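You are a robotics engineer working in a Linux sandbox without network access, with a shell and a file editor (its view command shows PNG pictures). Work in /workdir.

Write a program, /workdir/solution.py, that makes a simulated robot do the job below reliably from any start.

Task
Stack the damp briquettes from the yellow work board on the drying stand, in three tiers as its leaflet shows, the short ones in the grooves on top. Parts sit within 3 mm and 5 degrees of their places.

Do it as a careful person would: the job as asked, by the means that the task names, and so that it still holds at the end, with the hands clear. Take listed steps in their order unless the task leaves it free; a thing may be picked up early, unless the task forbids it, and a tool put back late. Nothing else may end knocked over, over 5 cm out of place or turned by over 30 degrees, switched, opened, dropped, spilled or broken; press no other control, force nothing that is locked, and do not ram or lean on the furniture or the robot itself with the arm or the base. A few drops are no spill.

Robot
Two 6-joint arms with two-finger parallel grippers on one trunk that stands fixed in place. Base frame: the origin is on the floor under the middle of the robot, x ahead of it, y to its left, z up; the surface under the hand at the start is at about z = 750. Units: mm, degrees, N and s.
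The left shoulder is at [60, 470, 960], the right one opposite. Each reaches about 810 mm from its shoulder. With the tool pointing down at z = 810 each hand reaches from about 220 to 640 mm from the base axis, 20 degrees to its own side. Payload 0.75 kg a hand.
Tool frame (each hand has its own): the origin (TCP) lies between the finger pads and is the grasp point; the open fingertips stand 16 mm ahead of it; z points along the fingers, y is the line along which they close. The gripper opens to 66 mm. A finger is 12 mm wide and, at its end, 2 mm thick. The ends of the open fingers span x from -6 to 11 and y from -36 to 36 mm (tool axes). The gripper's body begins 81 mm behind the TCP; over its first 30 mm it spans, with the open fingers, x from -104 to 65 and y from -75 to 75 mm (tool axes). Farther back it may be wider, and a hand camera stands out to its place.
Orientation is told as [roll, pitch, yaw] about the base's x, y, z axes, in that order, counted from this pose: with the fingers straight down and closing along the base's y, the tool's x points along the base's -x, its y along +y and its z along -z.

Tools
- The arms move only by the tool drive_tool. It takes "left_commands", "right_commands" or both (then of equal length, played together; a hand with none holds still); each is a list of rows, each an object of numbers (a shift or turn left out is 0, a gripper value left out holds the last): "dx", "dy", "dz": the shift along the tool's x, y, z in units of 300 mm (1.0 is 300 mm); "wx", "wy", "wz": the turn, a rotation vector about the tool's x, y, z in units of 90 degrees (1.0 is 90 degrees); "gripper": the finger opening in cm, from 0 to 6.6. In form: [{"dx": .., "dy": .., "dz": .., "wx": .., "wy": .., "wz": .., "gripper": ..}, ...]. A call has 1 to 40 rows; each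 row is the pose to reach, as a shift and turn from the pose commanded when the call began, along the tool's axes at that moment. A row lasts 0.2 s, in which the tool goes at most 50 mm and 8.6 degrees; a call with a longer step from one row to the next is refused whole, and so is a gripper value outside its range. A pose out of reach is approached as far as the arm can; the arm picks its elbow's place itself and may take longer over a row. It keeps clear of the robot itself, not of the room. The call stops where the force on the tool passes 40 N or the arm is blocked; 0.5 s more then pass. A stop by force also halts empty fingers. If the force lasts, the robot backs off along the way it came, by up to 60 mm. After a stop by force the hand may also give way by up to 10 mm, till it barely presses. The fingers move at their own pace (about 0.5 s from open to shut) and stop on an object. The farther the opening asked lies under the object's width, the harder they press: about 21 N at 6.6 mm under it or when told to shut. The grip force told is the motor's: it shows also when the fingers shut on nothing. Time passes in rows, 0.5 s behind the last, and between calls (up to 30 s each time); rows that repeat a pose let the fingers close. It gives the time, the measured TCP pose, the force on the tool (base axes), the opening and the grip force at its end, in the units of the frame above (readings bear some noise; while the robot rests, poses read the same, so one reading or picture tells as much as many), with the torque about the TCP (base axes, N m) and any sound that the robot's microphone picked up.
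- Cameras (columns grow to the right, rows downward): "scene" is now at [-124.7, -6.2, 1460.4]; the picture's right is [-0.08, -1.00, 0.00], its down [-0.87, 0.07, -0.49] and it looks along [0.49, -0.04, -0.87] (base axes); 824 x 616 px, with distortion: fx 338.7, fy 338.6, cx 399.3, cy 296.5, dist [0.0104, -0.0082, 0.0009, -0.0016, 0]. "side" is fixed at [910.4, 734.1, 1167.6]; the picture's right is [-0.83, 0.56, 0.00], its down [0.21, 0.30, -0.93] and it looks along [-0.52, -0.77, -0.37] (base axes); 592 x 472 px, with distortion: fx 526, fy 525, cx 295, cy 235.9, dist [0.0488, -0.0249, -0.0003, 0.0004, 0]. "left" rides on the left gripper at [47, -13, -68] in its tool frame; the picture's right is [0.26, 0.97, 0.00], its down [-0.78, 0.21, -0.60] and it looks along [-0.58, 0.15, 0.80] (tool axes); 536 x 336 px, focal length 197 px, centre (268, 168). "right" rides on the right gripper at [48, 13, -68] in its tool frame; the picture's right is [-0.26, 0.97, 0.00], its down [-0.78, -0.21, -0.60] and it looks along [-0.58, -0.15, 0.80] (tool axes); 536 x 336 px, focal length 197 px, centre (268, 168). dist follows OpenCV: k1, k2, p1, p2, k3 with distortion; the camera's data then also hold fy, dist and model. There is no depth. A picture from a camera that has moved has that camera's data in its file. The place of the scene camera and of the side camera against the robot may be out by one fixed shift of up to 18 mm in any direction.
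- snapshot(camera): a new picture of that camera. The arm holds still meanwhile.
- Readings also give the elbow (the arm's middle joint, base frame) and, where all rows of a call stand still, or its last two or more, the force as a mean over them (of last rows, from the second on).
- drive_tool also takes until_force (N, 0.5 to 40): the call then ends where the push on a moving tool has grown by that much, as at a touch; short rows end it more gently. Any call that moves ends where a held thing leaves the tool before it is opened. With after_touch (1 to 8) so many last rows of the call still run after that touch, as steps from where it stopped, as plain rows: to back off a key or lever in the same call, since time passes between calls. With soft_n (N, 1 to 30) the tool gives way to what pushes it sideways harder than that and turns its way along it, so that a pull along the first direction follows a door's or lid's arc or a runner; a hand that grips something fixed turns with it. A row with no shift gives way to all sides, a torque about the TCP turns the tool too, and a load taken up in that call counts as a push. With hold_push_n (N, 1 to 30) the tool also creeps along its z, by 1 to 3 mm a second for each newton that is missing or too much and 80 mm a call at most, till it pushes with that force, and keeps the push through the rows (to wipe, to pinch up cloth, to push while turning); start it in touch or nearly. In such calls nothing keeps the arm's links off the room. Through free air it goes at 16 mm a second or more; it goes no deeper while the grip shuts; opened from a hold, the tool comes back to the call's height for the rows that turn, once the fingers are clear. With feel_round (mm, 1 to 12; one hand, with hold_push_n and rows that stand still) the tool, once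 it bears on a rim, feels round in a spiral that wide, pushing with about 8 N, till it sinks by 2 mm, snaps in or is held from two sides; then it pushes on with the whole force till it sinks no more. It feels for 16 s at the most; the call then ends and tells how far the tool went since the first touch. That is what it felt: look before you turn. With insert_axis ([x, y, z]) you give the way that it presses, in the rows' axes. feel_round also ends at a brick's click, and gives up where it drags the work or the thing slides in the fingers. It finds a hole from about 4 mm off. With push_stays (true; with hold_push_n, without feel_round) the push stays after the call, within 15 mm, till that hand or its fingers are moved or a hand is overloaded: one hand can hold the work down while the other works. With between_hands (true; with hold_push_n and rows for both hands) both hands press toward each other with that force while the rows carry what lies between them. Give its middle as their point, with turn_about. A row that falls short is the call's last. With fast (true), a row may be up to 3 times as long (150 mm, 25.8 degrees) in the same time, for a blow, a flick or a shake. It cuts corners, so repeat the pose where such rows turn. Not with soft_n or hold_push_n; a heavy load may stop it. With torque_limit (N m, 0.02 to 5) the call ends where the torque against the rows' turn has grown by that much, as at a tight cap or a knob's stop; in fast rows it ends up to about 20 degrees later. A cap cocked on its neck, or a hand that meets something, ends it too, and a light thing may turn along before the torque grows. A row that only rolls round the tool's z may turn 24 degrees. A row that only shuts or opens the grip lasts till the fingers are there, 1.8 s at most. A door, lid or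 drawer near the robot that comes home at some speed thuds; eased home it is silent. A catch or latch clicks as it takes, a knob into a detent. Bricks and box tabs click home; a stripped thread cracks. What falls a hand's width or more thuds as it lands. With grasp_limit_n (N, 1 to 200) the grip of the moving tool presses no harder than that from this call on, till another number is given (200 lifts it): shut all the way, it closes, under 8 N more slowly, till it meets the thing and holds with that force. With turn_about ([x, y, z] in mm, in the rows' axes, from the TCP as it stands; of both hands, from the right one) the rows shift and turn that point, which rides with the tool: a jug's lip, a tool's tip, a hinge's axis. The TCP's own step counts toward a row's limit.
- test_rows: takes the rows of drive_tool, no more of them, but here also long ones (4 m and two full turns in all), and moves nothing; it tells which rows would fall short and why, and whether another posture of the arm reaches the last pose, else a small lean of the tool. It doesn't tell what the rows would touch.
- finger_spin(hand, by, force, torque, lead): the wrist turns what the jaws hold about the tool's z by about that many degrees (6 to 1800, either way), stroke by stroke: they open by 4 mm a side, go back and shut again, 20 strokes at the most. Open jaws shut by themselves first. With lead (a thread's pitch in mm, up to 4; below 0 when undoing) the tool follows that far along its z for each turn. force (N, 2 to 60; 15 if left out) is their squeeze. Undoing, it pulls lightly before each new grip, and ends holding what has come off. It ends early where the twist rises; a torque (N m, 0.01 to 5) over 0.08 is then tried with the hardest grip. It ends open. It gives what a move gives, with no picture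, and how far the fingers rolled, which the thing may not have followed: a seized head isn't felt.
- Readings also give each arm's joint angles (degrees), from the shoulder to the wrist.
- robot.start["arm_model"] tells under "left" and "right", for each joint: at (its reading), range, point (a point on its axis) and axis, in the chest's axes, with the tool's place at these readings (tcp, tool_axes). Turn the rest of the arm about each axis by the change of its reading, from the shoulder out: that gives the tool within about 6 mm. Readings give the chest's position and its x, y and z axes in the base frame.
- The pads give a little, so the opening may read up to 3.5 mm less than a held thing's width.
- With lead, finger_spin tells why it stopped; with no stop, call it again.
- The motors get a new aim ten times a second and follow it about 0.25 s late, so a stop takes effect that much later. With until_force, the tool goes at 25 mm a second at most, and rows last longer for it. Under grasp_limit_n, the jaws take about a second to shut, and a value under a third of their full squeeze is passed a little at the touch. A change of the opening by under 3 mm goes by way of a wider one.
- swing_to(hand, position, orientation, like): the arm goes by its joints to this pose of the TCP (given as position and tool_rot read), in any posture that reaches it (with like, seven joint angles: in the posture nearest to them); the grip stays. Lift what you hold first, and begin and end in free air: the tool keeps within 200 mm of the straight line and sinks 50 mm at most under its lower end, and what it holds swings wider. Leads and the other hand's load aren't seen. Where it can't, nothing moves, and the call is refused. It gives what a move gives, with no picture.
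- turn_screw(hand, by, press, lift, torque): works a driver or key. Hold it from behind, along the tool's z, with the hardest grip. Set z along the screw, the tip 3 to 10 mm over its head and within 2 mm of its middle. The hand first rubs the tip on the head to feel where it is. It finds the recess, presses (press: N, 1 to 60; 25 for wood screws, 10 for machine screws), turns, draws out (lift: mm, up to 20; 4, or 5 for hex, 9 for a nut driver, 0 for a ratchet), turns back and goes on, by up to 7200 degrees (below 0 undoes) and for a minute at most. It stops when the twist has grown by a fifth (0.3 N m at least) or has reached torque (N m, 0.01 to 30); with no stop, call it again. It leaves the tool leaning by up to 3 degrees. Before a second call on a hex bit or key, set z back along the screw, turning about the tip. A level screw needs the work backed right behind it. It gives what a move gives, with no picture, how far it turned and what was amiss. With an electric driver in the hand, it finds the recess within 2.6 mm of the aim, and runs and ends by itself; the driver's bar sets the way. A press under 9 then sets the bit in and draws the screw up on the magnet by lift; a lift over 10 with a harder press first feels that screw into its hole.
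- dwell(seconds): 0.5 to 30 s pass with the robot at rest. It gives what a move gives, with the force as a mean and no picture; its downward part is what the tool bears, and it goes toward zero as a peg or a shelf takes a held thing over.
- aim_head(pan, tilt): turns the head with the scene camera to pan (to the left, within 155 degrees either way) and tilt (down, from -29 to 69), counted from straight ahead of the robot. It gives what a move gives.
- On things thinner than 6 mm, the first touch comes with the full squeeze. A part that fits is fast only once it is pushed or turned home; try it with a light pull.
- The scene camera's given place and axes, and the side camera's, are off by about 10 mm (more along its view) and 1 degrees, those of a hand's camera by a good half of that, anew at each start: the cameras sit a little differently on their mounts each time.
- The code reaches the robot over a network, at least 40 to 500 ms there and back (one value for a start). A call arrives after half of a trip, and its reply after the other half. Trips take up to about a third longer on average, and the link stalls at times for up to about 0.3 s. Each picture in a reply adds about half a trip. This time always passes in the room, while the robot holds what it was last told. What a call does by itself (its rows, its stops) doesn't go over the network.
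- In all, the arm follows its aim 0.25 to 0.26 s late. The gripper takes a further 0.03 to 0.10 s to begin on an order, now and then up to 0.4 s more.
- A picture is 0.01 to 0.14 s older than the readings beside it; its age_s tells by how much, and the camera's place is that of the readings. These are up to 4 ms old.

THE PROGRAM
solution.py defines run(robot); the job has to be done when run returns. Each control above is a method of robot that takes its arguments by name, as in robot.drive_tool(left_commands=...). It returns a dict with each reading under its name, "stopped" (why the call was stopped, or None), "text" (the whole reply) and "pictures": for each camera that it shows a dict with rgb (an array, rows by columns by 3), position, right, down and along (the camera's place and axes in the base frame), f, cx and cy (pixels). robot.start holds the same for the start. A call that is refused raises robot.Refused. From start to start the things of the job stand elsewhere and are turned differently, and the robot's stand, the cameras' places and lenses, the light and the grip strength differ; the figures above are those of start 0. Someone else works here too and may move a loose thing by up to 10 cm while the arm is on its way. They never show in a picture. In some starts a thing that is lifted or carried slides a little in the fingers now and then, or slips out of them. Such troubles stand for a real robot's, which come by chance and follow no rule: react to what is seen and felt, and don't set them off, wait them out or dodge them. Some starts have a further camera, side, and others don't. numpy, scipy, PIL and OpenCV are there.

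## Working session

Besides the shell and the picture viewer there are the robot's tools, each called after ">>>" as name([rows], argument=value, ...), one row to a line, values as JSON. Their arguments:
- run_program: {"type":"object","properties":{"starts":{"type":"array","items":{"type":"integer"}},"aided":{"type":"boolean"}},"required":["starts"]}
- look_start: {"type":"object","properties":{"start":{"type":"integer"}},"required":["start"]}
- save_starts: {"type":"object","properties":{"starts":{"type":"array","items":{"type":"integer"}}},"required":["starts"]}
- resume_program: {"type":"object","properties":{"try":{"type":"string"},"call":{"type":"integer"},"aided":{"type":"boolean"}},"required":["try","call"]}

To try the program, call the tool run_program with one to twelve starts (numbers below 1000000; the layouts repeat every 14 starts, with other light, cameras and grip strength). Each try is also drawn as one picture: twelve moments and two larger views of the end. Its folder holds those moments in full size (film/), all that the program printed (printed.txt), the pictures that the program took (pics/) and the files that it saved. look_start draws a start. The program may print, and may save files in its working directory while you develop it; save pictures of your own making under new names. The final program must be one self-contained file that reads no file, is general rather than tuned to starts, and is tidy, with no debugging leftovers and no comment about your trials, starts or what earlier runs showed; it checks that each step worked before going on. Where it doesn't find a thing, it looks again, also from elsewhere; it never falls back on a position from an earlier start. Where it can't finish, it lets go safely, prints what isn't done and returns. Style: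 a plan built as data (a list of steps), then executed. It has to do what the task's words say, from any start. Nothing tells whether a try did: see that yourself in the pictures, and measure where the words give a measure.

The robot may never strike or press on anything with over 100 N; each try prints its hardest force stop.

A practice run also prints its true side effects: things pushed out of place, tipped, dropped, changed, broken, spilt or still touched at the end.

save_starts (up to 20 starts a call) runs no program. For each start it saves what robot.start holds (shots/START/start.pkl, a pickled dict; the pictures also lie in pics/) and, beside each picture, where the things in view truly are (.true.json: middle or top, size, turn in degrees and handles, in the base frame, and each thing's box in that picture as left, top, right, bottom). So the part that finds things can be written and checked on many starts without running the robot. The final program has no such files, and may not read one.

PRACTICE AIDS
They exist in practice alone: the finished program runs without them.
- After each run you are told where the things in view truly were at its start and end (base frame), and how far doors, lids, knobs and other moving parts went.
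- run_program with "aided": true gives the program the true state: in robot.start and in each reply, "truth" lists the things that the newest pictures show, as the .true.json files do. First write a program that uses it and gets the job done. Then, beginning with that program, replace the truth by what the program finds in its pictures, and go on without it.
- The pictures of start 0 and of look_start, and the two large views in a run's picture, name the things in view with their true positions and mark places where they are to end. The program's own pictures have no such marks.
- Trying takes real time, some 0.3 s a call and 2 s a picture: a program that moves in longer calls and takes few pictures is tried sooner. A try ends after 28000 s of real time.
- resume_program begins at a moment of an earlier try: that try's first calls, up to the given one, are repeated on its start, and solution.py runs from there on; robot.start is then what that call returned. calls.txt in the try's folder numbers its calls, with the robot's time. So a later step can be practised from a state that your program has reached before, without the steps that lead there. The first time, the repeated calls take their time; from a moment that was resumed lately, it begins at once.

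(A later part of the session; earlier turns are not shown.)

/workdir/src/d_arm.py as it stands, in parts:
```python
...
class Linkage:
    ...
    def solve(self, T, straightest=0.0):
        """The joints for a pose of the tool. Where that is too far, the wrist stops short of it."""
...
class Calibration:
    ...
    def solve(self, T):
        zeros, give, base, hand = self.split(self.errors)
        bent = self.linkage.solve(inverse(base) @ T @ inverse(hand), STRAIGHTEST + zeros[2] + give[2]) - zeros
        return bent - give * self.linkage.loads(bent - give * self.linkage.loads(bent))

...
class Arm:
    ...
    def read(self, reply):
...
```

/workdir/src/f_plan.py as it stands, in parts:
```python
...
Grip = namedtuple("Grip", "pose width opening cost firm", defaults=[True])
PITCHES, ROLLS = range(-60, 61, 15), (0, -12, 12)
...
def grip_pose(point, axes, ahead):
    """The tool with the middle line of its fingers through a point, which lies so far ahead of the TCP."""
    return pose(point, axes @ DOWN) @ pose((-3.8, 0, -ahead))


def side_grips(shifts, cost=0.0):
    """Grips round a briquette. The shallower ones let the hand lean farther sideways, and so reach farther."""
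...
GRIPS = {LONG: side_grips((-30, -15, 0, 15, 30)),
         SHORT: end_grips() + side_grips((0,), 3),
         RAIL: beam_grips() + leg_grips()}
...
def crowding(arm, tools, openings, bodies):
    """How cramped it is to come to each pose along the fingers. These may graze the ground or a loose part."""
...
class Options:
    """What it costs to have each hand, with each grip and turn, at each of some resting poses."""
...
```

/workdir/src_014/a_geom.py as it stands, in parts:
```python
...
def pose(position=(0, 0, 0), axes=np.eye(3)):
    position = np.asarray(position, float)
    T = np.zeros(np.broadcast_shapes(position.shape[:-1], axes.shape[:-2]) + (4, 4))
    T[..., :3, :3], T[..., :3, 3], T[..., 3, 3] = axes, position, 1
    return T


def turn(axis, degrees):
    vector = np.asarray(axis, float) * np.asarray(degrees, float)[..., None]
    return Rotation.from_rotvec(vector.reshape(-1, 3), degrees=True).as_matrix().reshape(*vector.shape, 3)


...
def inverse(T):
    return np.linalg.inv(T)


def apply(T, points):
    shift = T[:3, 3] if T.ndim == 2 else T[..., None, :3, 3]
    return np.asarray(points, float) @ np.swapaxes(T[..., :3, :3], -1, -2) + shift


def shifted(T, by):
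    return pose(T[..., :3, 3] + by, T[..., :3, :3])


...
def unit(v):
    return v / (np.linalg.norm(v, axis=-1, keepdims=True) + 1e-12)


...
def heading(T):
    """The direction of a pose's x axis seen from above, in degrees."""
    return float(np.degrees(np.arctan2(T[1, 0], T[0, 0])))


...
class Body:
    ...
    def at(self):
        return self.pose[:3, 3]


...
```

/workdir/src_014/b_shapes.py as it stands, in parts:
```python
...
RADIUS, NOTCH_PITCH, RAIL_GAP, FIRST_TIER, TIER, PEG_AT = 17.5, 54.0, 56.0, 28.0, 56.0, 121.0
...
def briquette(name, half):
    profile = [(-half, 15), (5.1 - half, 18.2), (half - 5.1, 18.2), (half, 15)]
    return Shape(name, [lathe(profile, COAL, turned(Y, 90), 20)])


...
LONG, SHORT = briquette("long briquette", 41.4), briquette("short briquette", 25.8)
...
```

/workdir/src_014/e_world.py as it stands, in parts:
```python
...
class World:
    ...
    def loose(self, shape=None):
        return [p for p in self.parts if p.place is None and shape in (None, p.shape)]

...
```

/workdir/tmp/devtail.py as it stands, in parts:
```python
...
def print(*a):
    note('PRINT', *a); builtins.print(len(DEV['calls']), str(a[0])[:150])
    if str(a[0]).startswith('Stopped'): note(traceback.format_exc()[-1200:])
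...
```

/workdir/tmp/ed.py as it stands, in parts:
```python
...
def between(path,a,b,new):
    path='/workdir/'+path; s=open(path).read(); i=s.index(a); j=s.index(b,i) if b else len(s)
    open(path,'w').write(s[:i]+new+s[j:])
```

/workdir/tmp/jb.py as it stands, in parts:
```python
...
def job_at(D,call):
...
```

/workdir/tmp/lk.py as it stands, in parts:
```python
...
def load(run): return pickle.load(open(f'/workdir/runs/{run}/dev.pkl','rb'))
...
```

```bash
cd /workdir && cat src/e_world.py; cat tmp/p1.py tmp/p7.py tmp/p8.py tmp/p9.py tmp/jb.py
```

```text
# ---------------------------------------------------------------- what lies where

COUNTS = {LONG: 12, SHORT: 3, RAIL: 4}
ON_FEET = np.eye(4)
ON_SIDE = pose((0, -35, 13), turn(X, -90))       # a rail that lies on its side, in the frame of its footprint
FLAT = np.array([5, 5, 0.01, 0.01, 0.01, 3])     # slack of a thing that can only slide about
SEARCHED_MARGIN = 190                            # parts are looked for up to this far off the board


def upright(body):
    """Whether a part rests the way it is to be stacked."""
    return body.pose[2, 2] > 0.9 if body.shape is RAIL else abs(body.pose[2, 0]) < 0.5


class World:
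    """The fixtures and the parts, as far as they have been seen."""

    def __init__(self, view):
        yellow, orange = view.likeness(YELLOW), view.likeness(ORANGE)
        board = find_one(view, np.maximum(yellow, 0) - np.maximum(orange, 0), BOARD, BOARD_TOP,
                         range(-90, 90, 10), near=np.array([450, 0]), within=400)
        if board is None or board.fill < 0.15:
            raise Trouble("the work board is not in view")
        self.board, self.platform = Body(BOARD, board.pose), Body(PLATFORM, pose())
        self.table, self.stand = Body(TABLE, self.find_table(view)), Body(STAND, self.find_stand(view))
        self.clutter, self.parts, self.mirages = [], [], []
        self.level(view, (24, 10, 5), 2.5)
        self.clutter = self.find_clutter(view)
        self.survey(view)
        self.level(view, (5, 4), 1)

    @property
    def bodies(self):
        return [self.stand, self.board, self.table, self.platform] + self.clutter + self.parts

    def loose(self, shape=None):
        return [p for p in self.parts if p.place is None and shape in (None, p.shape)]

    def missing(self, shape):
        return COUNTS[shape] - sum(p.shape is shape for p in self.parts)

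    def find_table(self, view):
        """The middle of the table's near edge, or of where the table begins to show."""
        edges = self.board.pose @ pose([(-BOARD_HALF[0] - x, 0, TABLE_TOP - BOARD_TOP) for x in range(0, 200, 4)])
        lines = view.project(apply(edges, np.outer(range(-300, 301, 20), Y)))
        bare = (view.sample(view.likeness(ORANGE), lines) > 0).mean(1) > 0.15
        return edges[np.flatnonzero(bare).max(initial=0)]

    def find_stand(self, view):
        image = np.maximum(view.likeness(BLUE), 0) - np.maximum(view.likeness(YELLOW), 0)
        stand = find_one(view, image, STAND, BOARD_TOP, range(-180, 0, 10), near=self.board.at, within=250)
        if stand is None or stand.fill < 0.1:
            raise Trouble("the drying stand is not in view")
        return stand.pose

    def level(self, view, spans, scale):
        """Set the camera's height and tilt by the board and what stands on it."""
        self.board.slack = self.stand.slack = FLAT * scale
        self.give_slack(self.parts)
        fit(view, self.bodies, [self.stand, self.board] + self.parts, np.diag([0, 0, 6, 0.6, 0.6, 0]) ** 2 * scale ** 2,
            pose(self.board.at), spans=spans)
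        self.board.slack = self.stand.slack = None
        self.table.pose = self.find_table(view)

    def find_clutter(self, view):
        """The leaflet, and a bin at each end of the board where there is no bare table."""
        clutter, orange = [], view.likeness(ORANGE)
        for side in (-1, 1):
            strip = apply(self.board.pose, [(x, side * (BOARD_HALF[1] + y), -9) for x in range(-150, 151, 30)
                                            for y in (40, 70, 100)])
            if (view.sample(orange, view.project(strip)[None]) > 0).mean() < 0.1:
                clutter.append(Body(BIN, self.board.pose @ pose((0, side * (BOARD_HALF[1] + 160), TABLE_TOP - BOARD_TOP))))
        white = view.likeness(WHITE)
        white[:] = np.maximum(white, 0) - np.maximum(orange, 0) * 2
        leaflet = find_one(view, white, LEAFLET, TABLE_TOP, range(-60, 61, 10), near=self.board.at, within=900)
        return clutter + ([Body(LEAFLET, leaflet.pose)] if leaflet is not None and leaflet.fill > 0.4 else [])

    def over_board(self, points, margin=0.0):
        return (np.abs(apply(inverse(self.board.pose), points)[..., :2]) < BOARD_HALF + margin).all(-1)

    def resting(self, shape, spot, angle, stance=ON_FEET):
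        """The pose of a part that rests on the board, on the table or across the board's edge."""
        along = np.array([-PEG_AT, PEG_AT]) if shape is RAIL else np.linspace(-1, 1, 9) * shape.corners[:, 0].max()
        level = pose((*spot[:2], 0), turn(Z, angle))
        ground = np.where(self.over_board(apply(level, np.outer(along, X))), BOARD_TOP, TABLE_TOP)
        slopes = np.linspace(-0.25, 0.25, 51)
        heights = (ground - np.outer(slopes, along)).max(1) + np.abs(slopes)
        k = heights.argmin()
        lean = pose((0, 0, heights[k] + (0 if shape is RAIL else RADIUS)), turn(Y, -np.degrees(slopes[k])))
        return level @ lean @ stance

    def give_slack(self, parts):
        """Loose parts may slide; at the board's edge they may also lean."""
        for part in parts:
            corners = apply(part.pose, part.shape.hull.corners)
            at_edge = self.over_board(corners, 6).any() and not self.over_board(corners).all()
            rise, lean = (2.5, 4) if at_edge or self.on_stand(part) else (0.4, 0.4)
            part.pivot = pose()
            if part.place is not None:
                part.slack = np.array([0.7, 0.7, 0.7, 0.5, 0.3, 0.3] if part.shape is RAIL else [2, 2, 0.5, 0.01, 0.5, 2])
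            elif part.shape is not RAIL:
                part.slack = np.array([4, 4, rise, 0.01, lean, 4])
            elif upright(part):
                part.slack = np.array([4, 4, rise, lean, lean / 4, 2])
            else:
                part.slack = np.array([4, rise, 4, lean + 2, 2, lean / 4])
        return parts

    def unexplained(self, view, material, others):
        """Where the picture shows this material, other than on things that are known."""
        image = view.likeness(material)
        for body in others:
            if body.shape not in (BOARD, TABLE):
                blank(view, image, body)
        return image

    def spots(self, view, image, height, pitch):
        """Points of a grid over the work area round which the image marks something."""
        far = BOARD_HALF + SEARCHED_MARGIN
        grid = np.mgrid[-far[0]:far[0]:pitch, -far[1]:far[1]:pitch].reshape(2, -1).T
        grid = apply(self.board.pose, np.c_[grid, np.full(len(grid), height)])
        pixels = view.project(grid[:, None] + np.mgrid[-4:5, -4:5, 0:1].reshape(3, -1).T * pitch / 8)
        solid = cv2.erode((image > 0).astype(np.float32), None)
        return grid[(view.sample(solid, pixels) * view.shows(pixels)).sum(1) > 2]

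    def settled(self, view, find, stance):
        """A found part, moved along the line of sight to where it can rest."""
        middle = find.shape.corners.mean(0)
        pixel = view.project(apply(find.pose, middle))[None]
        above = apply(stance, middle)[2] + (0 if find.shape is RAIL else RADIUS)
        spot = view.onto(pixel, BOARD_TOP + above)[0]
        if not self.over_board(spot):
            spot = view.onto(pixel, TABLE_TOP + above)[0]
        spot -= turn(Z, heading(find.pose)) @ apply(stance, middle)
        return Body(find.shape, self.resting(find.shape, spot, heading(find.pose), stance))

    def on_stand(self, part):
        """Whether a part lies on the stand or on the stack, in its place or not."""
        return (np.abs(apply(inverse(self.stand.pose), part.at)[:2]) < STAND.corners[:, :2].max(0)).all()

    def in_work_area(self, points):
        beyond = np.maximum(np.abs(apply(inverse(self.board.pose), points)[..., :2]) - BOARD_HALF, 0)
        return (np.linalg.norm(beyond, axis=-1) < SEARCHED_MARGIN) & (apply(inverse(self.table.pose), points)[..., 0] > 0)

    def has_room(self, part):
        """Whether a part would not stick deep in something that is known."""
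        others = [b for b in self.bodies if b is not part and b.shape not in (BOARD, TABLE, LEAFLET)]
        return (gaps(apply(part.pose, part.shape.probes), others) < -4).mean() < 0.08

    def admit(self, view, finds, stances, covers):
        """Fit new finds to the picture's edges, each in the stance that suits it best, and keep those that match."""
        new = [self.settled(view, find, stances[0]) for find in finds]
        if new:
            fit(view, self.bodies + covers + new, self.give_slack(new), spans=(10, 5, 4))
        for part, find in zip(new, finds):
            if len(stances) > 1:
                twins = [self.settled(view, find, stance) for stance in stances]
                choose(view, self.bodies + covers, part, self.give_slack(twins))
                part.twins = [twin.pose for twin in twins]
            doubted = any(size(part.at - spot) < 20 for spot in self.mirages)
            clear = part.support > (0.62 if part.shape is RAIL else 0.75) and part.seen > (40 if doubted else 8)
            if clear and self.in_work_area(part.at) and self.has_room(part):
                self.parts.append(part)

    def discover(self, view, shapes, material, headings, stances, covers):
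        """Add the parts of these shapes that the picture shows and that are not yet known."""
        image = self.unexplained(view, material, self.bodies + covers)
        guesses = [(shape, self.resting(shape, spot, angle, stances[0]))
                   for spot in self.spots(view, image, RADIUS, 70) for shape in shapes for angle in headings]
        self.admit(view, search(view, image, guesses, 40, 0.45), stances, covers)

    def discover_standing_rails(self, view, covers):
        """Add a rail between each two pegs, dark reddish spots on wood, that have wood between them."""
        wood = self.unexplained(view, WOOD, self.bodies + covers)
        width = int(22 * view.f[0] / size(view.pose[:3, 3] - self.stand.at)) | 1
        green, disc = view.rgb[..., 1], cv2.getStructuringElement(cv2.MORPH_ELLIPSE, (width, width))
        dip = cv2.GaussianBlur(cv2.morphologyEx(green, cv2.MORPH_CLOSE, disc) - green, (0, 0), width / 8)
        marked = (dip == cv2.dilate(dip, disc)) & (dip > 0.3 * green) & (tint_of(view.rgb)[..., 0] > 0.07)
        marked &= cv2.blur(np.maximum(wood, 0), (width, width)) > 0.15
        pegs = view.onto(np.argwhere(marked)[:, ::-1], BOARD_TOP + TIER + 5)
        templates = []
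        for a, b in itertools.combinations(pegs[self.in_work_area(pegs)], 2):
            if abs(size(b - a) - 2 * PEG_AT) < 12:
                angle = np.degrees(np.arctan2(b[1] - a[1], b[0] - a[0]))
                templates.append(Template(view, RAIL, pose((a + b) / 2 - (TIER + 5) * Z, turn(Z, angle)), 3))
        finds = []
        while templates and len(finds) <= self.missing(RAIL):
            find = max((t.best(wood) for t in templates), key=lambda f: f.score)
            if find.fill < 0.1:
                break
            finds.append(find)
            blank(view, wood, find, grow=0)
            templates = [t for t in templates if np.abs(apply(inverse(find.pose), t.pose[:3, 3])[:2] / (200, 22)).max() > 1]
        self.admit(view, finds, [ON_FEET], covers)

    def survey(self, view, covers=(), held=()):
        """Follow the loose parts, forget those that are gone, and add those that are new."""
        loose, covers = [p for p in self.loose() if not self.on_stand(p) and p not in held], list(covers)
        if loose:
            fit(view, self.bodies + covers, self.give_slack(loose), spans=(6, 4))
            self.parts = [p for p in self.parts if p not in loose or p.support > 0.45 or p.seen < 8]
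        self.add_new(view, covers)

    def add_new(self, view, covers):
        if self.missing(RAIL) > 0:
            self.discover_standing_rails(view, covers)
        if self.missing(RAIL) > 0:
            self.discover(view, [RAIL], WOOD, range(-180, 180, 6), [ON_SIDE, ON_FEET], covers)
        self.discover(view, [LONG, SHORT], COAL, range(-90, 90, 12), [ON_FEET], covers)
import sys
from sv import *
P=pickle.load(open('surveys.pkl','rb'))
import os
if not os.path.exists('worlds.pkl'):
    W={}
    for st in range(14):
        w=World(View(P[st])); TB=true_bodies(st); to_true=TB[0].pose@inverse(w.stand.pose)
        W[st]=[(b.shape.name,to_true@b.pose) for b in w.clutter+[p for p in w.parts if p.shape is SHORT]]
    pickle.dump(W,open('worlds.pkl','wb'))
W=pickle.load(open('worlds.pkl','rb')); SH={s.name:s for s in (SHORT,LEAFLET,BIN)}
class R: pass
def places(shape,T,xs,ys,z,a):
    return [Body(shape,T@pose((x,y,z),turn(Z,a)),1) for x in xs for y in ys]
for st in map(int,sys.argv[1:]):
    r=R(); r.start=pickle.load(open(f'../shots/{st}/start.pkl','rb')); arms=[Arm(r,h) for h in('left','right')]
    TB=true_bodies(st); w=World.__new__(World); w.stand,w.board,w.table=TB[:3]; w.platform=Body(PLATFORM,pose())
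    w.parts=TB[3:]+[Body(SHORT,T) for n,T in W[st] if 'short' in n]; w.clutter=[Body(SH[n],T) for n,T in W[st] if 'short' not in n]
    S=w.stand.pose; plan=[]
    for k in range(3):
        plan.append(places(LONG,S,(-81,-27,27,81),(0,),45.5+56*k,90))
        if k<2: plan.append(places(RAIL,S,(0,),(-28,28),28+56*k,0))
    plan.append(places(SHORT,S,(-54,0,54),(0,),45.5+112+23.2,90))
    out='%d:'%st; t0=time.time(); tm=0
    for pl in plan:
        while pl:
            parts=w.loose(pl[0].shape)
            if not parts: out+=' none'; break
            t=time.time()
            ch=plan_transfer(w,arms,parts,pl,w.bodies)
            if ch is None: ch=plan_transfer(w,arms,parts,pl,[b for b in w.bodies if b not in w.loose()]); out+=' BLOCKED'
            if ch is None: out+=' FAIL(%s %s)'%(pl[0].shape.name[:4],[p.at[:2].round().tolist() for p in parts]); parts[0].pose=pl[0].pose; parts[0].place=1; pl.pop(0); continue
            tm=max(tm,time.time()-t)
            def d(h):
                T=h.target.pose@h.turn@h.grip.pose; q=h.arm.calibration.solve(T)
                return '%s%s%.0f/e%.0f'%(h.arm.name[0],{26:'LEG',17.5:'PIN'}.get(h.grip.width,''),np.degrees(np.arccos(min(1,-T[2,2]))),q[2])
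            if len(ch)>2: out+=' [%s %s]'%(ch[0].target.at[:2].round().astype(int),'>'.join(d(h) for h in ch))
            else: out+=' '+d(ch[0])[0]
            p=ch[0].target; p.pose=ch[-1].target.pose; p.place=1; pl.remove(ch[-1].target)
        out+=' |'
    print(out,'%.0fs max %.1f'%(time.time()-t0,tm),flush=True)
from jb import *
for run in sys.argv[1:]:
    D=load(run); job=job_at(D,None); w=job.world; step=job.to_do()[0]; t=time.time()
    ch=job.plan(w.loose(step.shape),job.open_places(step))
    print(run,time.time()-t,[p.at.round() for p in w.loose(step.shape)])
    for h in ch or []:
        T=h.target.pose@h.turn@h.grip.pose; print('  ',h.arm.name,h.target.at.round(),'z',T[:3,2].round(2),h.grip.pose[:3,3].round(),h.grip.opening,h.arm.calibration.solve(T).round())
from jb import *
D=load(sys.argv[1]); job=job_at(D,None); w=job.world; p=w.loose(LONG)[0]
ways=[(a,g) for a in job.arms for g in GRIPS[LONG]]
o=Options([p],ways,w.bodies,55); idx=np.argwhere(np.isfinite(o.cost[0])); print(len(idx))
for i,k in idx[:8]:
    T=p.pose@o.grips[i,k]; a,g=ways[i]
    print(round(o.cost[0,i,k],1),a.calibration.solve(T).round(),[(b.shape.name,crowding(a,T[None],[g.opening],[b])[0].round(1)) for b in w.bodies if b is not p and crowding(a,T[None],[g.opening],[b])[0]>0])
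from jb import *
for run in sys.argv[1:]:
    D=load(run); job=job_at(D,None); w=job.world; p=max(w.loose(LONG),key=lambda b:b.at[0]); a=job.arms[1]
    leaf=[b for b in w.clutter if b.shape is LEAFLET]; print(run,'leaflet',apply(leaf[0].pose,[(0,214,0),(155,214,268)]).round(),'part-board',apply(inverse(w.board.pose),p.at).round(1))
    res=[]
    for roll in (45,48,50,53,56):
     for ahead,op in ((13,42),(15,42),(17,41)):
      for sg in (-1,1):
       for flip in (0,180):
        for shift in (-30,-15,0,15,30):
         for pitch in range(-30,31,5):
            T=p.pose@turned(Z,flip)@grip_pose(X*shift,turn(X,sg*roll)@turn(Y,pitch),ahead); q=a.calibration.solve(T)
            if q[4]>10 and abs(q[3])<110 and q[2]>19 and a.linkage.spare(q)>0.3:
                tools=T@pose(np.outer([0,-12,-30,-60],Z)); m,r=arm_balls(a,a.calibration.solve(tools)); g=gaps(m.reshape(-1,3),leaf,np.tile(r,4)).reshape(4,-1)
                fb=least_gaps(finger_points(tools,[op]*4),[w.board,w.table]).min()
                res.append((round(min(g.min()-4,(fb+2.2)*3),1),roll,ahead,flip,shift,pitch,'leaf',g.min(1).round().tolist(),g.min(0).argmin(),'fing',round(fb,1),q.round().tolist()))
    for r in sorted(res,reverse=True)[:9]: print(*r)
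# offline Job from a logged state: job=job_at(run, call)
from lk import *
exec(open('/workdir/src/g_job.py').read())
ALL_PLACES=[p for s in PLAN for p in s.places]
def job_at(D,call):
    class R: start=D['start']; Refused=Exception
    job=Job(R); s=D['end'] if call is None else D['states'][max(k for k in D['states'] if k<=call)]
    def body(n,T,i,extra): return Body(SH[n],np.array(T),None if i is None else ALL_PLACES[i])
    w=job.world=World.__new__(World); job.eye=s['eye']; w.mirages=[]
    w.stand,w.board,w.table,w.platform=[body(*b) for b in s['fixed']]; w.clutter=[body(*b) for b in s['clutter']]; w.parts=[body(*b) for b in s['parts']]
    for a,d in zip(job.arms,s['arms']):
        a.calibration.errors,a.calibration.doubt,a.lags,a.mount,a.aim,a.joints,a.width=(d[k] for k in ('errors','doubt','lags','mount','aim','joints','width'))
    for a in job.arms: a.lags=LAGS.copy()
    return job
```

```bash
cd /workdir && cat src/c_view.py; cat tmp/devtail.py build.py
```

```text
# ---------------------------------------------------------------- pictures, and fitting shapes to them

TINT = np.array([(0, 0), (0.05, 0.13), (0.19, 0.12), (-0.11, -0.20), (-0.02, -0.01),    # each material's
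                 (0.07, 0.28), (0.40, 0.11), (0.02, 0.0)])                              # (r - g, g - b) / brightness


def tint_of(rgb):
    total = rgb.sum(-1, keepdims=True) + 25
    return (rgb[..., :2] - rgb[..., 1:]) / total


class View:
    """A picture without distortion, and the pose of its camera (x right, y down, z ahead)."""

    def __init__(self, picture):
        rgb = np.asarray(picture["rgb"], np.float32)
        self.f = np.array([picture["f"], picture.get("fy", picture["f"])], float)
        self.centre = np.array([picture["cx"], picture["cy"]], float) - 0.5
        if picture.get("dist") is not None:
            K = np.array([[self.f[0], 0, self.centre[0]], [0, self.f[1], self.centre[1]], [0, 0, 1]])
            rgb = cv2.undistort(rgb, K, np.asarray(picture["dist"], float))
        self.rgb = cv2.GaussianBlur(rgb, (0, 0), 0.7)
        self.limits, self.white = np.array(rgb.shape[1::-1]) - 1, np.percentile(self.rgb.max(-1), 90)
        axes = Rotation.from_matrix(np.array([picture[k] for k in ("right", "down", "along")]).T)
        self.pose = pose(picture["position"], axes.as_matrix())

    def project(self, points):
        local = apply(inverse(self.pose), points)
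        return local[..., :2] / np.maximum(local[..., 2:], 1.0) * self.f + self.centre

    def rays(self, pixels):
        flat = (np.asarray(pixels, float) - self.centre) / self.f
        return unit(np.c_[flat, np.ones(len(flat))]) @ self.pose[:3, :3].T

    def shows(self, pixels, border=0):
        return ((pixels >= border) & (pixels <= self.limits - border)).all(-1)

    def sample(self, image, pixels):
        if not pixels.size:
            return np.zeros(pixels.shape[:-1] + image.shape[2:])
        pixels = pixels.astype(np.float32)
        return cv2.remap(image, pixels[..., 0], pixels[..., 1], cv2.INTER_LINEAR, borderMode=cv2.BORDER_REPLICATE)

    def onto(self, pixels, height):
        """The points at that height which show at these pixels."""
        rays = self.rays(pixels)
        return self.pose[:3, 3] + rays * (height - self.pose[2, 3]) / rays[:, 2:]

    def likeness(self, material):
        """For each pixel, from -1 to 1: does it show this material? WHITE and COAL differ in brightness."""
        tint, light = tint_of(self.rgb), self.rgb.max(-1) / self.white
        rivals = {BLUE, YELLOW, ORANGE} if material == COAL else {BLUE, YELLOW, ORANGE, WOOD, COAL}
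        own = COAL if material == WHITE else material
        gaps = [np.linalg.norm(tint - TINT[m], axis=-1) for m in [own] + list(rivals - {own})]
        like = np.clip((np.min(gaps[1:], axis=0) - gaps[0]) / 0.04 + (material == COAL) * 0.8, -1, 1)
        if own == COAL:
            like = np.minimum(like, np.clip((light - 0.5) * (12 if material == WHITE else -12), -1, 1))
        return like.astype(np.float32)

    def outline(self, shape, place, border=4):
        """The patch of pixels that a shape would cover, and the column and row where the patch begins."""
        pieces = [np.clip(self.project(apply(place, s.corners)), -600, 1400) for s in shape.solids]
        low = np.floor(np.vstack(pieces).min(0)).astype(int) - border
        patch = np.zeros(np.ceil(np.vstack(pieces).max(0) - low).astype(int)[::-1] + border + 1, np.uint8)
        for corners in pieces:
            cv2.fillConvexPoly(patch, cv2.convexHull(np.round((corners - low) * 8).astype(np.int32)), 1, shift=3)
        return cv2.erode(patch, np.ones((2, 2), np.uint8)), low

    def cast(self, bodies, pixels):
        """What the bodies would show at these pixels: distance, material, face normal, body number."""
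        rays, n = self.rays(pixels), len(pixels)
        distance, material = np.full(n, np.inf), np.zeros(n, int)
        normal, owner = np.zeros((n, 3)), np.full(n, -1)
        for number, body in enumerate(bodies):
            axes = body.pose[:3, :3]
            origin, local = (self.pose[:3, 3] - body.at) @ axes, rays @ axes
            hull = body.shape.hull
            near = np.arange(n)
            if hull.distance(origin[None])[0] > 0:
                near = np.flatnonzero(hull.hit(origin, local)[0] < distance)
            for solid in body.shape.solids if len(near) else ():
                reach, face = solid.hit(origin, local[near])
                first = reach < distance[near]
                i = near[first]
                distance[i], material[i], owner[i] = reach[first], solid.material, number
                normal[i] = solid.planes[face[first], :3] @ axes.T
        return distance, material, normal, owner


Edges = namedtuple("Edges", "body row point pixel across sides")


def visible_edges(view, bodies, wanted, pitch=4):
    """Points on those edges of the wanted bodies that should show in the picture."""
    eye, found = view.pose[:3, 3], []
    for number, body in enumerate(bodies):
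        if body not in wanted:
            continue
        edges = body.shape.edges
        sight = apply(inverse(body.pose), eye) - edges[:, :3]
        left, right = (sight * edges[:, 6:9]).sum(1) > 0, (sight * edges[:, 9:12]).sum(1) > 0
        rows = np.flatnonzero(np.where(edges[:, 12] > 0, left != right, left | right))
        points = apply(body.pose, edges[rows, :3])
        pixels = view.project(points)
        along = view.project(points + 0.5 * edges[rows, 3:6] @ body.pose[:3, :3].T) - pixels
        across = unit(along)[:, ::-1] * (1, -1)
        good = view.shows(pixels, 3) & ((points - eye) @ view.pose[:3, 2] > 15)
        slant = np.round(np.arctan2(along[:, 1], along[:, 0]) % np.pi / 0.8)
        cells = np.round(pixels / pitch) @ (8.0, 8000.0) + slant
        keep = np.flatnonzero(good)[np.unique(cells[good], return_index=True)[1]]
        found.append((np.full(len(keep), number), rows[keep], points[keep], pixels[keep], across[keep]))
    number, rows, points, pixels, across = (np.concatenate(column) for column in zip(*found))
    probes = pixels[:, None] + across[:, None] * np.array([-2.5, -0.6, 0.6, 2.5])[:, None]
    distance, material, normal, owner = (a.reshape(len(pixels), 4, *a.shape[1:])
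                                         for a in view.cast(bodies, probes.reshape(-1, 2)))
    own_distance = np.linalg.norm(points - eye, axis=1)[:, None]
    hidden = (distance < own_distance - 8 - own_distance / 50)[:, 1:3]
    own = ((owner == number[:, None])[:, 1:3] & ~hidden).any(1) & ~hidden.any(1)
    plain = (material[:, 0] == material[:, 1]) & (material[:, 2] == material[:, 3])
    sides = material[:, 1:3]
    faint = (sides == WOOD).all(1) & ((normal[:, 1] * normal[:, 2]).sum(1) < 0.9)
    faint |= (sides == COAL).all(1) & (owner[:, 1] != owner[:, 2])
    lit = view.sample(view.rgb, probes).max((1, 2)) > view.white / 12
    of_finger = np.array([b.shape.solids[0].material == FINGER for b in bodies])[number]
    usable = np.where(of_finger, (sides == FINGER).any(1), ~np.isin(sides, (NOTHING, FINGER)).any(1))
    keep = own & plain & usable & lit & ((sides[:, 0] != sides[:, 1]) | faint)
    return Edges(number[keep], rows[keep], points[keep], pixels[keep], across[keep], sides[keep])


def edge_evidence(view, edges, span):
    """Across each edge point: how much each pixel looks like that edge, and where the edge then lies."""
    offsets = np.arange(-span - 3, span + 4)
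    pixels = edges.pixel[:, None] + edges.across[:, None] * offsets[:, None]
    rgb = view.sample(view.rgb, pixels)
    tint = tint_of(rgb)

    def rise(a):
        return (a[:, 4:-2] + a[:, 5:-1] - a[:, 2:-4] - a[:, 1:-5]) / 2

    before, after = edges.sides.T
    expected = TINT[after] - TINT[before]
    strength = (rise(tint) * expected[:, None]).sum(-1) / ((expected ** 2).sum(1)[:, None] + 1e-9)
    middle = (tint[:, 5:-1] + tint[:, 1:-5] - (TINT[after] + TINT[before])[:, None]) / 2
    strength *= np.exp(-(middle ** 2).sum(-1) / (2 * 0.11 ** 2))
    any_change = np.minimum(np.hypot(rise(np.log(rgb.sum(-1) + 30)) * 1.5, np.linalg.norm(rise(tint), axis=-1) * 3), 0.35)
    strength = np.maximum(strength, any_change * ((before == after) | (before == WOOD) | (after == WOOD))[:, None])
    light = rgb.max(-1) / view.white + 0.01
    coloured = np.linalg.norm(tint - TINT[COAL], axis=-1) / (0.075 + 0.008 / light)
    for material, unlike in ((COAL, np.maximum(coloured, light / 0.55)), (FINGER, (light / 0.42) ** 2)):
        outward = (before == material) * 1.0 - (after == material)
        change = rise(np.log(unlike.clip(0.6, 1.8))) * outward[:, None]
        strength[outward != 0] = np.maximum(change, strength * (material == COAL))[outward != 0]
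    strength = np.tanh(np.maximum(strength, 0) * 1.5) * view.shows(pixels, 1)[:, 3:-3]

    contrast = rgb[:, 6:] - rgb[:, :-6]
    slopes = np.stack([((rgb[:, k + 1:rgb.shape[1] - 5 + k] - rgb[:, k:rgb.shape[1] - 6 + k]) * contrast).sum(-1)
                       for k in range(6)], -1)
    slopes = np.maximum(slopes, 0) ** 2 + 1e-6
    exact = offsets[3:-3] + slopes @ (np.arange(6) - 2.5) / slopes.sum(-1)
    return strength, exact


def pixel_rates(view, edges, frame):
    """How far each edge point moves across itself for each mm and degree of a step in that frame."""
    local = apply(inverse(view.pose), edges.point)
    lateral = edges.across * view.f / local[:, 2:]
    pull = np.c_[lateral, -(lateral * local[:, :2]).sum(1) / local[:, 2]] @ view.pose[:3, :3].T @ frame[:3, :3]
    return np.c_[pull, np.radians(np.cross(apply(inverse(frame), edges.point), pull))]


def best_guess(strength, rates, span, tries=1500):
    """The step (in standard deviations), of many drawn at random, that lays the most edge points on edges."""
    rng, lines = np.random.default_rng(0), np.arange(len(rates))[:, None]
    mean = np.zeros(6)
    for shrink, blur in ((1.0, max(3.0, span / 7)), (0.4, max(2.0, span / 14)), (0.15, 1.2)):
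        wide = cv2.GaussianBlur(strength.astype(np.float32), (0, 1), blur)
        steps = mean + shrink * rng.standard_normal((tries, 6))
        steps[0] = mean
        index = np.round(rates @ steps.T).astype(int) + span
        score = (wide[lines, np.clip(index, 0, 2 * span)] * (np.abs(index - span) <= span)).mean(0)
        mean = steps[np.argmax(score * np.exp(-0.01 * (steps ** 2).sum(1)))]
    return mean


def align(view, bodies, doubt, pivot):
    """The rough step of the camera, in the frame pivot, that lays the bodies' coloured areas on their colours."""
    pixels = np.mgrid[0:view.limits[0]:9, 0:view.limits[1]:9].reshape(2, -1).T
    distance, material, _, _ = view.cast(bodies, pixels)
    areas = [(view.likeness(m) * (view.likeness(COAL) < 0),
              view.pose[:3, 3] + view.rays(pixels[material == m]) * distance[material == m, None])
             for m in (BLUE, WOOD, YELLOW, ORANGE) if (material == m).any()]
    rng, root = np.random.default_rng(0), np.linalg.cholesky(doubt)
    mean, spread = np.zeros(6), np.eye(6)
    for blur in (6, 5, 4, 3, 2, 2):
        draws = rng.multivariate_normal(mean, spread, 600)
        back = pivot @ inverse(step_pose(draws @ root.T)) @ inverse(pivot)
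        score = -4 * (draws ** 2).sum(1)
        for image, points in areas:
            seen = view.project(apply(back, points))
            score += (view.sample(cv2.GaussianBlur(image, (0, 0), blur), seen) * view.shows(seen)).sum(1)
        best = draws[np.argsort(-score)[:40]]
        mean, spread = best.mean(0), 1.5 * np.cov(best.T)
    return root @ mean


def fit(view, bodies, wanted, doubt=None, pivot=None, riders=(), spans=(14, 6, 4)):
    """Move the camera and the wanted bodies that have slack till their edges match the picture.

    The camera steps in the frame pivot, as far as the covariance doubt allows, and the riders go with it.
    Each wanted body is told the share of its edge points that found an edge.
    Returns the camera's step and its covariance."""
    movers = [b for b in wanted if b.slack is not None]
    roots = [np.zeros((6, 6)) if doubt is None else np.linalg.cholesky(doubt + 1e-8 * np.eye(6))]
    roots += [np.diag(b.slack) for b in movers]
    total, normal = np.zeros(6 * len(roots)), np.eye(6 * len(roots))
    pivot = view.pose if pivot is None else pivot
    for body in wanted:
        body.support, body.seen = 0.0, 0
    for span in spans:
        edges = visible_edges(view, bodies, wanted)
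        if len(edges.body) < 6:
            break
        strength, exact = edge_evidence(view, edges, span)
        rides = np.isin(edges.body, [bodies.index(b) for b in riders])
        rates = [-pixel_rates(view, edges, pivot) * ~rides[:, None]]
        rates += [pixel_rates(view, edges, b.pose @ b.pivot) * (edges.body == bodies.index(b))[:, None] for b in movers]
        rates, step = np.hstack([r @ root for r, root in zip(rates, roots)]), np.zeros(len(total))
        for block in range(0, len(total), 6) if span > 8 else ():
            part = slice(block, block + 6)
            rows = np.flatnonzero(np.abs(rates[:, part]).sum(1) > 0.3)
            if len(rows) > 5:
                moved = np.round(rates[rows] @ step).astype(int)[:, None] + np.arange(2 * span + 1)
                seen = np.take_along_axis(strength[rows], np.clip(moved, 0, 2 * span), 1)
                step[part] = best_guess(seen, rates[rows, part], span)
        offsets, lines = np.arange(-span, span + 1), np.arange(len(rates))
        for width in (3.5, 2.5, 2.0, 1.5) if span > 4 else (2.0, 1.5, 1.2):
            predicted = rates @ step
            pick = (strength ** 2 * np.exp(-(offsets - predicted[:, None]) ** 2 / (8 * width ** 2))).argmax(1)
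            wish, trust = exact[lines, pick], strength[lines, pick]
            weight = trust ** 2 / (1 + ((wish - predicted) / width) ** 2) ** 2 / 4
            normal = rates.T @ (rates * weight[:, None]) + np.eye(len(total))
            step = np.linalg.solve(normal, rates.T @ (weight * wish) - total)
        total += step
        carried = pivot @ step_pose(roots[0] @ step[:6]) @ inverse(pivot)
        view.pose, pivot = carried @ view.pose, carried @ pivot
        for body in riders:
            body.pose = carried @ body.pose
        for k, body in enumerate(movers, 1):
            body.pose = body.pose @ body.pivot @ step_pose(roots[k] @ step[6 * k:6 * k + 6]) @ inverse(body.pivot)
        matched = (trust > 0.3) & (np.abs(wish - rates @ step) < 2)
        for body in wanted:
            votes = (edges.body == bodies.index(body)) * np.where(edges.sides[:, 0] == edges.sides[:, 1], 0.4, 1)
            body.seen = float(votes.sum())
            body.support = float(votes @ matched / body.seen) if body.seen else 0.0
    return roots[0] @ total[:6], roots[0] @ inverse(normal)[:6, :6] @ roots[0].T


def choose(view, bodies, part, rivals, spans=(10, 5, 4), lead=0.0):
    """Let a fitted part take the shape and pose of a rival, if the picture bears that out better by this lead."""
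    def score(body):
        return (2 * body.support - 1) * body.seen

    for rival in rivals:
        fit(view, [b for b in bodies if b is not part] + [rival], [rival], spans=spans)
    best = max(rivals, key=score)
    if score(best) > score(part) + lead:
        part.shape, part.pose, part.support, part.seen = best.shape, best.pose, best.support, best.seen


# ================================================================ DEV
import pickle, time, traceback, builtins
DEV = dict(calls=[], log=[], looks=[], t0=time.process_time())
def note(*a): DEV['log'].append('%d %.0f ' % (len(DEV['calls']), DEV.get('clock', 0)) + ' '.join(str(x) for x in a))
def print(*a):
    note('PRINT', *a); builtins.print(len(DEV['calls']), str(a[0])[:150])
    if str(a[0]).startswith('Stopped'): note(traceback.format_exc()[-1200:])
def f1(v, n=1): return ' '.join('%.*f' % (n, x) for x in np.ravel(v))
class Recorder:
    def __init__(s, robot): s.robot, s.start, s.Refused = robot, robot.start, robot.Refused
    def __getattr__(s, name):
        def call(**kw):
            t = time.time(); rep = getattr(s.robot, name)(**kw); DEV.setdefault('wall', []).append(time.time() - t)
            keep = {k: v for k, v in rep.items() if k != 'text' or rep.get('stopped')}
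            DEV['calls'].append((name, kw, keep)); DEV['clock'] = rep.get('clock', DEV.get('clock', 0))
            if rep.get('stopped'): note('STOP', rep['stopped'], [f1(rep[h + k], 0) for h in ('left', 'right') for k in ('_position', '_wrist_force')])
            return rep
        return call
def wrap(cls, name, before=None, after=None):
    inner = getattr(cls, name)
    def outer(*a, **k):
        c = before(*a, **k) if before else None
        r = inner(*a, **k)
        if after: after(c, r, *a, **k)
        return r
    setattr(cls, name, outer)
def tag(b): return b.shape.name[:2].upper() if b.place is not None else b.shape.name[:2]
_fit = fit
def fit(view, bodies, wanted, doubt=None, pivot=None, riders=(), spans=(14, 6, 4)):
    p0, v0, t = [b.pose for b in bodies], view.pose, time.process_time()
    r = _fit(view, bodies, wanted, doubt, pivot, riders, spans)
    DEV['looks'].append(dict(call=len(DEV['calls']), v0=v0, v=view.pose, doubt=doubt, pivot=pivot, spans=spans, riders=[bodies.index(b) for b in riders],
        bodies=[(b.shape.name if b.shape.name != 'finger' else 'finger%d' % (1 if b.shape is FINGERS[1] else -1), a, b.pose, b in wanted, b.slack, b.support, b.seen) for a, b in zip(p0, bodies)]))
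    if doubt is not None or len(wanted) > 1: note('  fit#%d' % (len(DEV['looks']) - 1), 'step', f1(r[0]), '|', ' '.join('%s%s%.0f/%d' % ('*' if b in riders else '', tag(b), 100 * b.support, b.seen) for b in wanted if b.seen > 7), '%.1fs' % (time.process_time() - t))
    return r
def _dr(c, r, arm, path, *a, **k):
    note('    drive', arm.name[0], len(path), 'miss', f1(step_between(arm.calibration.forward(path[-1]), arm.tool)), 'dq', f1(path[-1] - c, 2), 'err', f1(arm.joints - path[-1], 2), 'F', f1(DEV['calls'][-1][2][arm.name + '_wrist_force'], 0))
wrap(Arm, 'drive', lambda arm, *a, **k: arm.joints, _dr)
wrap(Arm, 'grip', None, lambda c, r, arm, *a, **k: note('   grip', a, arm.width, DEV['calls'][-1][2][arm.name + '_finger_force']))
def _hold(word):
    def f(job, h, *a):
        T = h.target.pose @ h.turn @ h.grip.pose
        note(word, h.arm.name, h.target.shape.name[:5], f1(h.target.at, 0), 'hd %.0f' % heading(h.target.pose), 'place' if h.target.place is not None else '', 'z', f1(T[:3, 2], 2), 'grip', f1(h.grip.pose[:3, 3]), 'q', f1(h.arm.calibration.solve(T), 0))
    return f
def _put(c, r, job, h, *a):
    S = job.world.stand.pose
    note('PLACED', ' ; '.join('%s %s' % (tag(p), f1((inverse(S) @ p.pose - p.place)[:3, 3]) + ' %.1fd' % misfit(p, S @ p.place)[2]) for p in job.world.parts if p.place is not None and p.place is h.target.place), 'lags', f1(h.arm.lags, 2))
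wrap(Job, 'take', _hold('TAKE')); wrap(Job, 'put', _hold('PUT'), _put)
def _lk(c, r, job, arm, *a, **k):
    if arm.held is not None: note('   inhand', '%.0f/%.0f' % (100 * arm.held.support, arm.held.seen), 'at', f1(apply(inverse(job.world.stand.pose), arm.held.at)), '|', f1(arm.in_hand[:3, 3]), 'axis', f1(arm.in_hand[:3, 0], 3), 'up', f1(arm.in_hand[:3, 2], 2), 'w', arm.width)
wrap(Job, 'look', None, _lk)
wrap(Grain, 'has_moved', None, lambda c, r, *a: note('   grain moved') if r else None)
SHAPES = {s.name: s for s in (LONG, SHORT, RAIL, STAND, BOARD, TABLE, LEAFLET, BIN, PLATFORM)}
ALL_PLACES = [p for s in PLAN for p in s.places]
def state_of(job):
    w = job.world
    body = lambda b: (b.shape.name, b.pose, next((i for i, p in enumerate(ALL_PLACES) if p is b.place), None), {k: v for k, v in vars(b).items() if k not in ('shape', 'pose', 'place')})
    return dict(eye=job.eye, fixed=[body(b) for b in (w.stand, w.board, w.table, w.platform)], clutter=[body(b) for b in w.clutter], parts=[body(b) for b in w.parts],
                arms=[dict(errors=a.calibration.errors, doubt=a.calibration.doubt, lags=a.lags.copy(), mount=a.mount, aim=a.aim, joints=a.joints, width=a.width, held=a.held is not None) for a in job.arms])
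def restore(job, s):
    def body(n, T, i, extra):
        b = Body(SHAPES[n], np.array(T), None if i is None else ALL_PLACES[i]); return b
    w = job.world = World.__new__(World); job.eye = np.array(s['eye'])
    w.stand, w.board, w.table, w.platform = [body(*b) for b in s['fixed']]; w.clutter = [body(*b) for b in s['clutter']]; w.parts = [body(*b) for b in s['parts']]; w.mirages = []
    for a, d in zip(job.arms, s['arms']):
        a.calibration.errors, a.calibration.doubt, a.lags, a.mount, a.aim, a.joints, a.width = (np.array(d[k]) if k != 'width' else d[k] for k in ('errors', 'doubt', 'lags', 'mount', 'aim', 'joints', 'width'))
def _sv(job):
    DEV.setdefault('states', {})[len(DEV['calls'])] = state_of(job); note('SCENE')
wrap(Job, 'scene_view', lambda job: _sv(job) if job.world else None)
wrap(Job, 'survey', None, lambda c, r, job: note('SURVEY', [len(job.world.loose(s)) for s in (LONG, SHORT, RAIL)], 'cpu %.0f' % (time.process_time() - DEV['t0'])))
wrap(Job, 'get_ready', lambda job: DEV.__setitem__('job', job))
_run = run
def run(robot):
    rec = Recorder(robot)
    try:
        HOOK(rec) if 'HOOK' in globals() else _run(rec)
    except Exception:
        print(traceback.format_exc()[-900:])
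    finally:
        job = DEV.pop('job', None)
        if job and job.world: DEV['end'] = state_of(job)
        DEV['start'] = dict(rec.start)
        open('log.txt', 'w').write('\n'.join(DEV['log']) + '\n')
        for _, _, rep in DEV['calls']:
            for p in (rep.get('pictures') or {}).values():
                if isinstance(p['rgb'], np.ndarray): p['rgb'] = cv2.imencode('.png', p['rgb'])[1].tobytes()
        pickle.dump(DEV, open('dev.pkl', 'wb'))
import sys,glob
src='\n\n'.join(open(f).read().strip('\n')+'\n' for f in ['src/%s.py'%m for m in ('a_geom','b_shapes','c_view','c2_search','d_arm','e_world','f_plan','g_job')])
if 'final' not in sys.argv:
    src+=open('tmp/devtail.py').read()
    for a in sys.argv[1:]: src+='\n'+open(a).read()
open('solution.py','w').write(src); compile(src,'solution.py','exec'); print(src.count('\n'),'lines')
```

```bash
cd /workdir/tmp && export OMP_NUM_THREADS=1 && python3 p7.py 014_start46 014_start54; python3 p8.py 014_start46; python3 p9.py 014_start46; cat ed.py; cat lk.py | head -60
```

```text
014_start46 1.952134609222412 [array([ 751., -186.,  767.])]
014_start54 0.3605048656463623 [array([619.,  13., 759.]), array([586.,  56., 759.])]
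   left [586.  56. 759.] z [ 0.57 -0.26 -0.78] [30. -2. 53.] 40 [-46.  69.  42.  27.  38.  36.]
   left [483. 298. 759.] z [ 0.26  0.57 -0.78] [30. -2. 53.] 40 [-37.  53.  72.  45.  72. -51.]
   left [483. 298. 759.] z [ 0. -0. -1.] [ 4.  0. 55.] 32 [-24.  43.  82.   4.  58. -22.]
   left [358.  57. 843.] z [ 0.  0. -1.] [ 4.  0. 55.] 32 [-57.  47.  57.   5.  79.  35.]
8
19.2 [ 29.  80.  35. -48.  19. 131.] [('board', np.float64(inf)), ('table', np.float64(3.5)), ('short briquette', np.float64(inf))]
18.6 [23. 79. 35. 25. 16. 57.] [('board', np.float64(inf)), ('table', np.float64(3.1)), ('leaflet', np.float64(inf)), ('short briquette', np.float64(inf))]
18.4 [ 27.  80.  34. -45.  18. 127.] [('board', np.float64(inf)), ('table', np.float64(3.6)), ('short briquette', np.float64(inf))]
17.9 [22. 80. 33. 28. 18. 53.] [('board', np.float64(4.4)), ('table', np.float64(3.2)), ('leaflet', np.float64(inf)), ('short briquette', np.float64(inf))]
18.5 [ 26.  80.  33. -41.  18. 123.] [('board', np.float64(inf)), ('table', np.float64(3.6)), ('short briquette', np.float64(inf))]
18.3 [  21.   80.   33.   27.   18. -126.] [('board', np.float64(4.2)), ('table', np.float64(3.2)), ('leaflet', np.float64(inf)), ('short briquette', np.float64(inf))]
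18.1 [  23.   79.   34.   25.   17. -123.] [('board', np.float64(4.4)), ('table', np.float64(3.2)), ('leaflet', np.float64(inf)), ('short briquette', np.float64(inf))]
18.9 [  24.   79.   36.   22.   15. -119.] [('board', np.float64(inf)), ('table', np.float64(3.1)), ('leaflet', np.float64(0.7)), ('short briquette', np.float64(inf))]
014_start46 leaflet [[ 470. -345.  750.]
 [ 618. -300. 1018.]] part-board [ 229.3 -244.8    8.2]
10.8 48 17 180 15 5 leaf [22.0, 22.0, 20.0, 21.0] 28 fing 1.4 [25.0, 80.0, 29.0, -2.0, 24.0, -96.0]
10.1 48 17 0 -30 -5 leaf [24.0, 26.0, 24.0, 26.0] 27 fing 1.2 [25.0, 80.0, 30.0, -2.0, 23.0, 84.0]
9.9 48 17 180 15 10 leaf [33.0, 35.0, 39.0, 40.0] 27 fing 1.1 [27.0, 81.0, 29.0, -19.0, 24.0, -80.0]
9.9 48 17 0 -15 -10 leaf [25.0, 31.0, 30.0, 35.0] 27 fing 1.1 [26.0, 80.0, 29.0, -16.0, 24.0, 97.0]
9.5 50 17 0 -30 -5 leaf [26.0, 25.0, 23.0, 25.0] 28 fing 1.0 [25.0, 79.0, 33.0, -2.0, 19.0, 84.0]
9.3 48 17 0 -30 -10 leaf [37.0, 38.0, 40.0, 40.0] 27 fing 0.9 [27.0, 80.0, 30.0, -19.0, 24.0, 101.0]
8.8 48 17 0 -30 -15 leaf [40.0, 40.0, 40.0, 35.0] 10 fing 0.7 [29.0, 81.0, 29.0, -33.0, 27.0, 115.0]
8.7 48 17 180 30 0 leaf [19.0, 17.0, 15.0, 13.0] 29 fing 0.7 [24.0, 80.0, 30.0, 11.0, 25.0, -109.0]
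8.7 48 17 0 -15 -5 leaf [14.0, 13.0, 14.0, 13.0] 29 fing 1.4 [24.0, 80.0, 29.0, 1.0, 24.0, 80.0]
def sub(path,*pairs):
    path='/workdir/'+path; s=open(path).read()
    for a,b in zip(pairs[::2],pairs[1::2]):
        assert a in s,(path,a)
        s=s.replace(a,b)
    open(path,'w').write(s)
def between(path,a,b,new):
    path='/workdir/'+path; s=open(path).read(); i=s.index(a); j=s.index(b,i) if b else len(s)
    open(path,'w').write(s[:i]+new+s[j:])
# usage: lk.py RUN cols fit# fit# ...   (negative: before the fit)
import sys
from sv import *
SH={s.name:s for s in (LONG,SHORT,RAIL,STAND,BOARD,TABLE,LEAFLET,BIN,PLATFORM)}; SH['finger1']=FINGERS[1]; SH['finger-1']=FINGERS[-1]
def load(run): return pickle.load(open(f'/workdir/runs/{run}/dev.pkl','rb'))
def picture(D,call):
    while D['calls'][call-1][0]!='snapshot': call-=1
    p=dict(list(D['calls'][call-1][2]['pictures'].values())[0]); p['rgb']=cv2.imdecode(np.frombuffer(p['rgb'],np.uint8),cv2.IMREAD_COLOR); return p
def scene(D,k,before=False):
    L=D['looks'][k]; v=View(picture(D,L['call'])); v.pose=L['v0'] if before else L['v']; B=[];W=[]
    for n,a,b,w,sl,su,se in L['bodies']:
        B.append(Body(SH[n],a if before else b)); B[-1].slack=sl
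        if w: W.append(B[-1])
    return v,B,W,L
if __name__=='__main__':
    D=load(sys.argv[1]); ims=[]
    for a in sys.argv[3:]:
        raw=a.startswith('r'); a=a.lstrip('r')
        v,B,W,L=scene(D,abs(int(a)),a.startswith('-'))
        k=2 if v.rgb.shape[1]<600 else 2.5
        crop=None if v.rgb.shape[1]<600 else (230,140,680,400)
        if raw:
            im=cv2.resize(np.clip(v.rgb,0,255).astype(np.uint8),None,fx=k,fy=k,interpolation=cv2.INTER_CUBIC)
            if crop: im=im[int(crop[1]*k):int(crop[3]*k),int(crop[0]*k):int(crop[2]*k)]
        else: im=draw(v,B,[b for b in B if b in W or b.shape.name=='finger'],k,crop)
        im=np.ascontiguousarray(im); cv2.putText(im,'%s call %d'%(a,L['call']),(5,22),0,0.7,(255,255,0),2); ims.append(im)
    tile(ims,int(sys.argv[2]),'m1.png')
```

```bash
cd /workdir/tmp && export OMP_NUM_THREADS=1 && python3 - <<'E'
exec(open('ed.py').read())
between('src/f_plan.py','def side_grips','def end_grips','''def side_grips(shifts, cost=0.0):
    """Grips round a briquette. The shallower ones let the hand lean farther sideways, and so reach farther."""
    styles = [(roll, pitch, ahead, opening, extra + abs(roll) / 20) for roll in ROLLS for pitch in PITCHES
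              for ahead, opening, extra in ((5, 48, 0), (9, 45, 1), (13, 42, 4))]
    styles += [(roll, pitch, ahead, 41, ahead - 2) for roll in (-10, 10) for pitch in range(-24, 25, 6) for ahead in (15, 17)]
    return [Grip(grip_pose(X * shift, turn(X, roll) @ turn(Y, pitch), ahead), 2 * RADIUS, opening,
                 cost + (pitch / 50) ** 2 + (shift / 17) ** 2 + extra, ahead < 15)
            for shift in shifts for roll, pitch, ahead, opening, extra in styles]


''')
E
cat > p10.py <<'E'
from jb import *
for run in sys.argv[1:]:
    D=load(run); job=job_at(D,None); w=job.world; p=max(w.loose(LONG),key=lambda b:b.at[0]); p0=p.pose
    print(run,'part-board',apply(inverse(w.board.pose),p.at).round(1),heading(p.pose))
    ways=[(a,g) for a in job.arms for g in GRIPS[LONG]]
    fixed=[b for b in w.bodies if b not in w.loose()]
    for d in (-12,-8,-4,0,4,8):
        p.pose=shifted(p0,d*unit((p0[:3,3]-job.arms[1].linkage.shoulder)*(1,1,0)))
        o=Options([p],ways,fixed,55); idx=np.argwhere(np.isfinite(o.cost[0])); ok=[]
        for i,k in idx:
            T=p.pose@o.grips[i,k]; a,g=ways[i]; c=crowding(a,T[None],[g.opening],fixed)[0]
            if np.isfinite(c): ok.append((round(c+o.cost[0,i,k],1),a.calibration.solve(T).round().tolist(),g.pose[:3,3].round().tolist()))
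        print(d,len(idx),len(ok),min(ok,default=None))
E
python3 p10.py 014_start46; ls ../runs | grep -E "start(4|18|32)$"
```

```text
014_start46 part-board [ 229.3 -244.8    8.2] -59.119719293559164
-12 122 21 (np.float64(18.4), [24.0, 76.0, 39.0, -2.0, 16.0, 84.0], [-13.0, 3.0, 15.0])
-8 91 29 (np.float64(18.6), [24.0, 77.0, 37.0, -2.0, 17.0, 84.0], [-13.0, 3.0, 17.0])
-4 52 28 (np.float64(17.7), [25.0, 80.0, 30.0, 11.0, 24.0, -109.0], [34.0, -3.0, 13.0])
0 21 19 (np.float64(20.2), [24.0, 79.0, 32.0, -2.0, 20.0, 83.0], [-13.0, 3.0, 17.0])
4 1 1 (np.float64(22.1), [26.0, 80.0, 31.0, -6.0, 21.0, 88.0], [-28.0, 3.0, 17.0])
8 0 0 None
005_start4
008_start4
009_start18
011_start32
```

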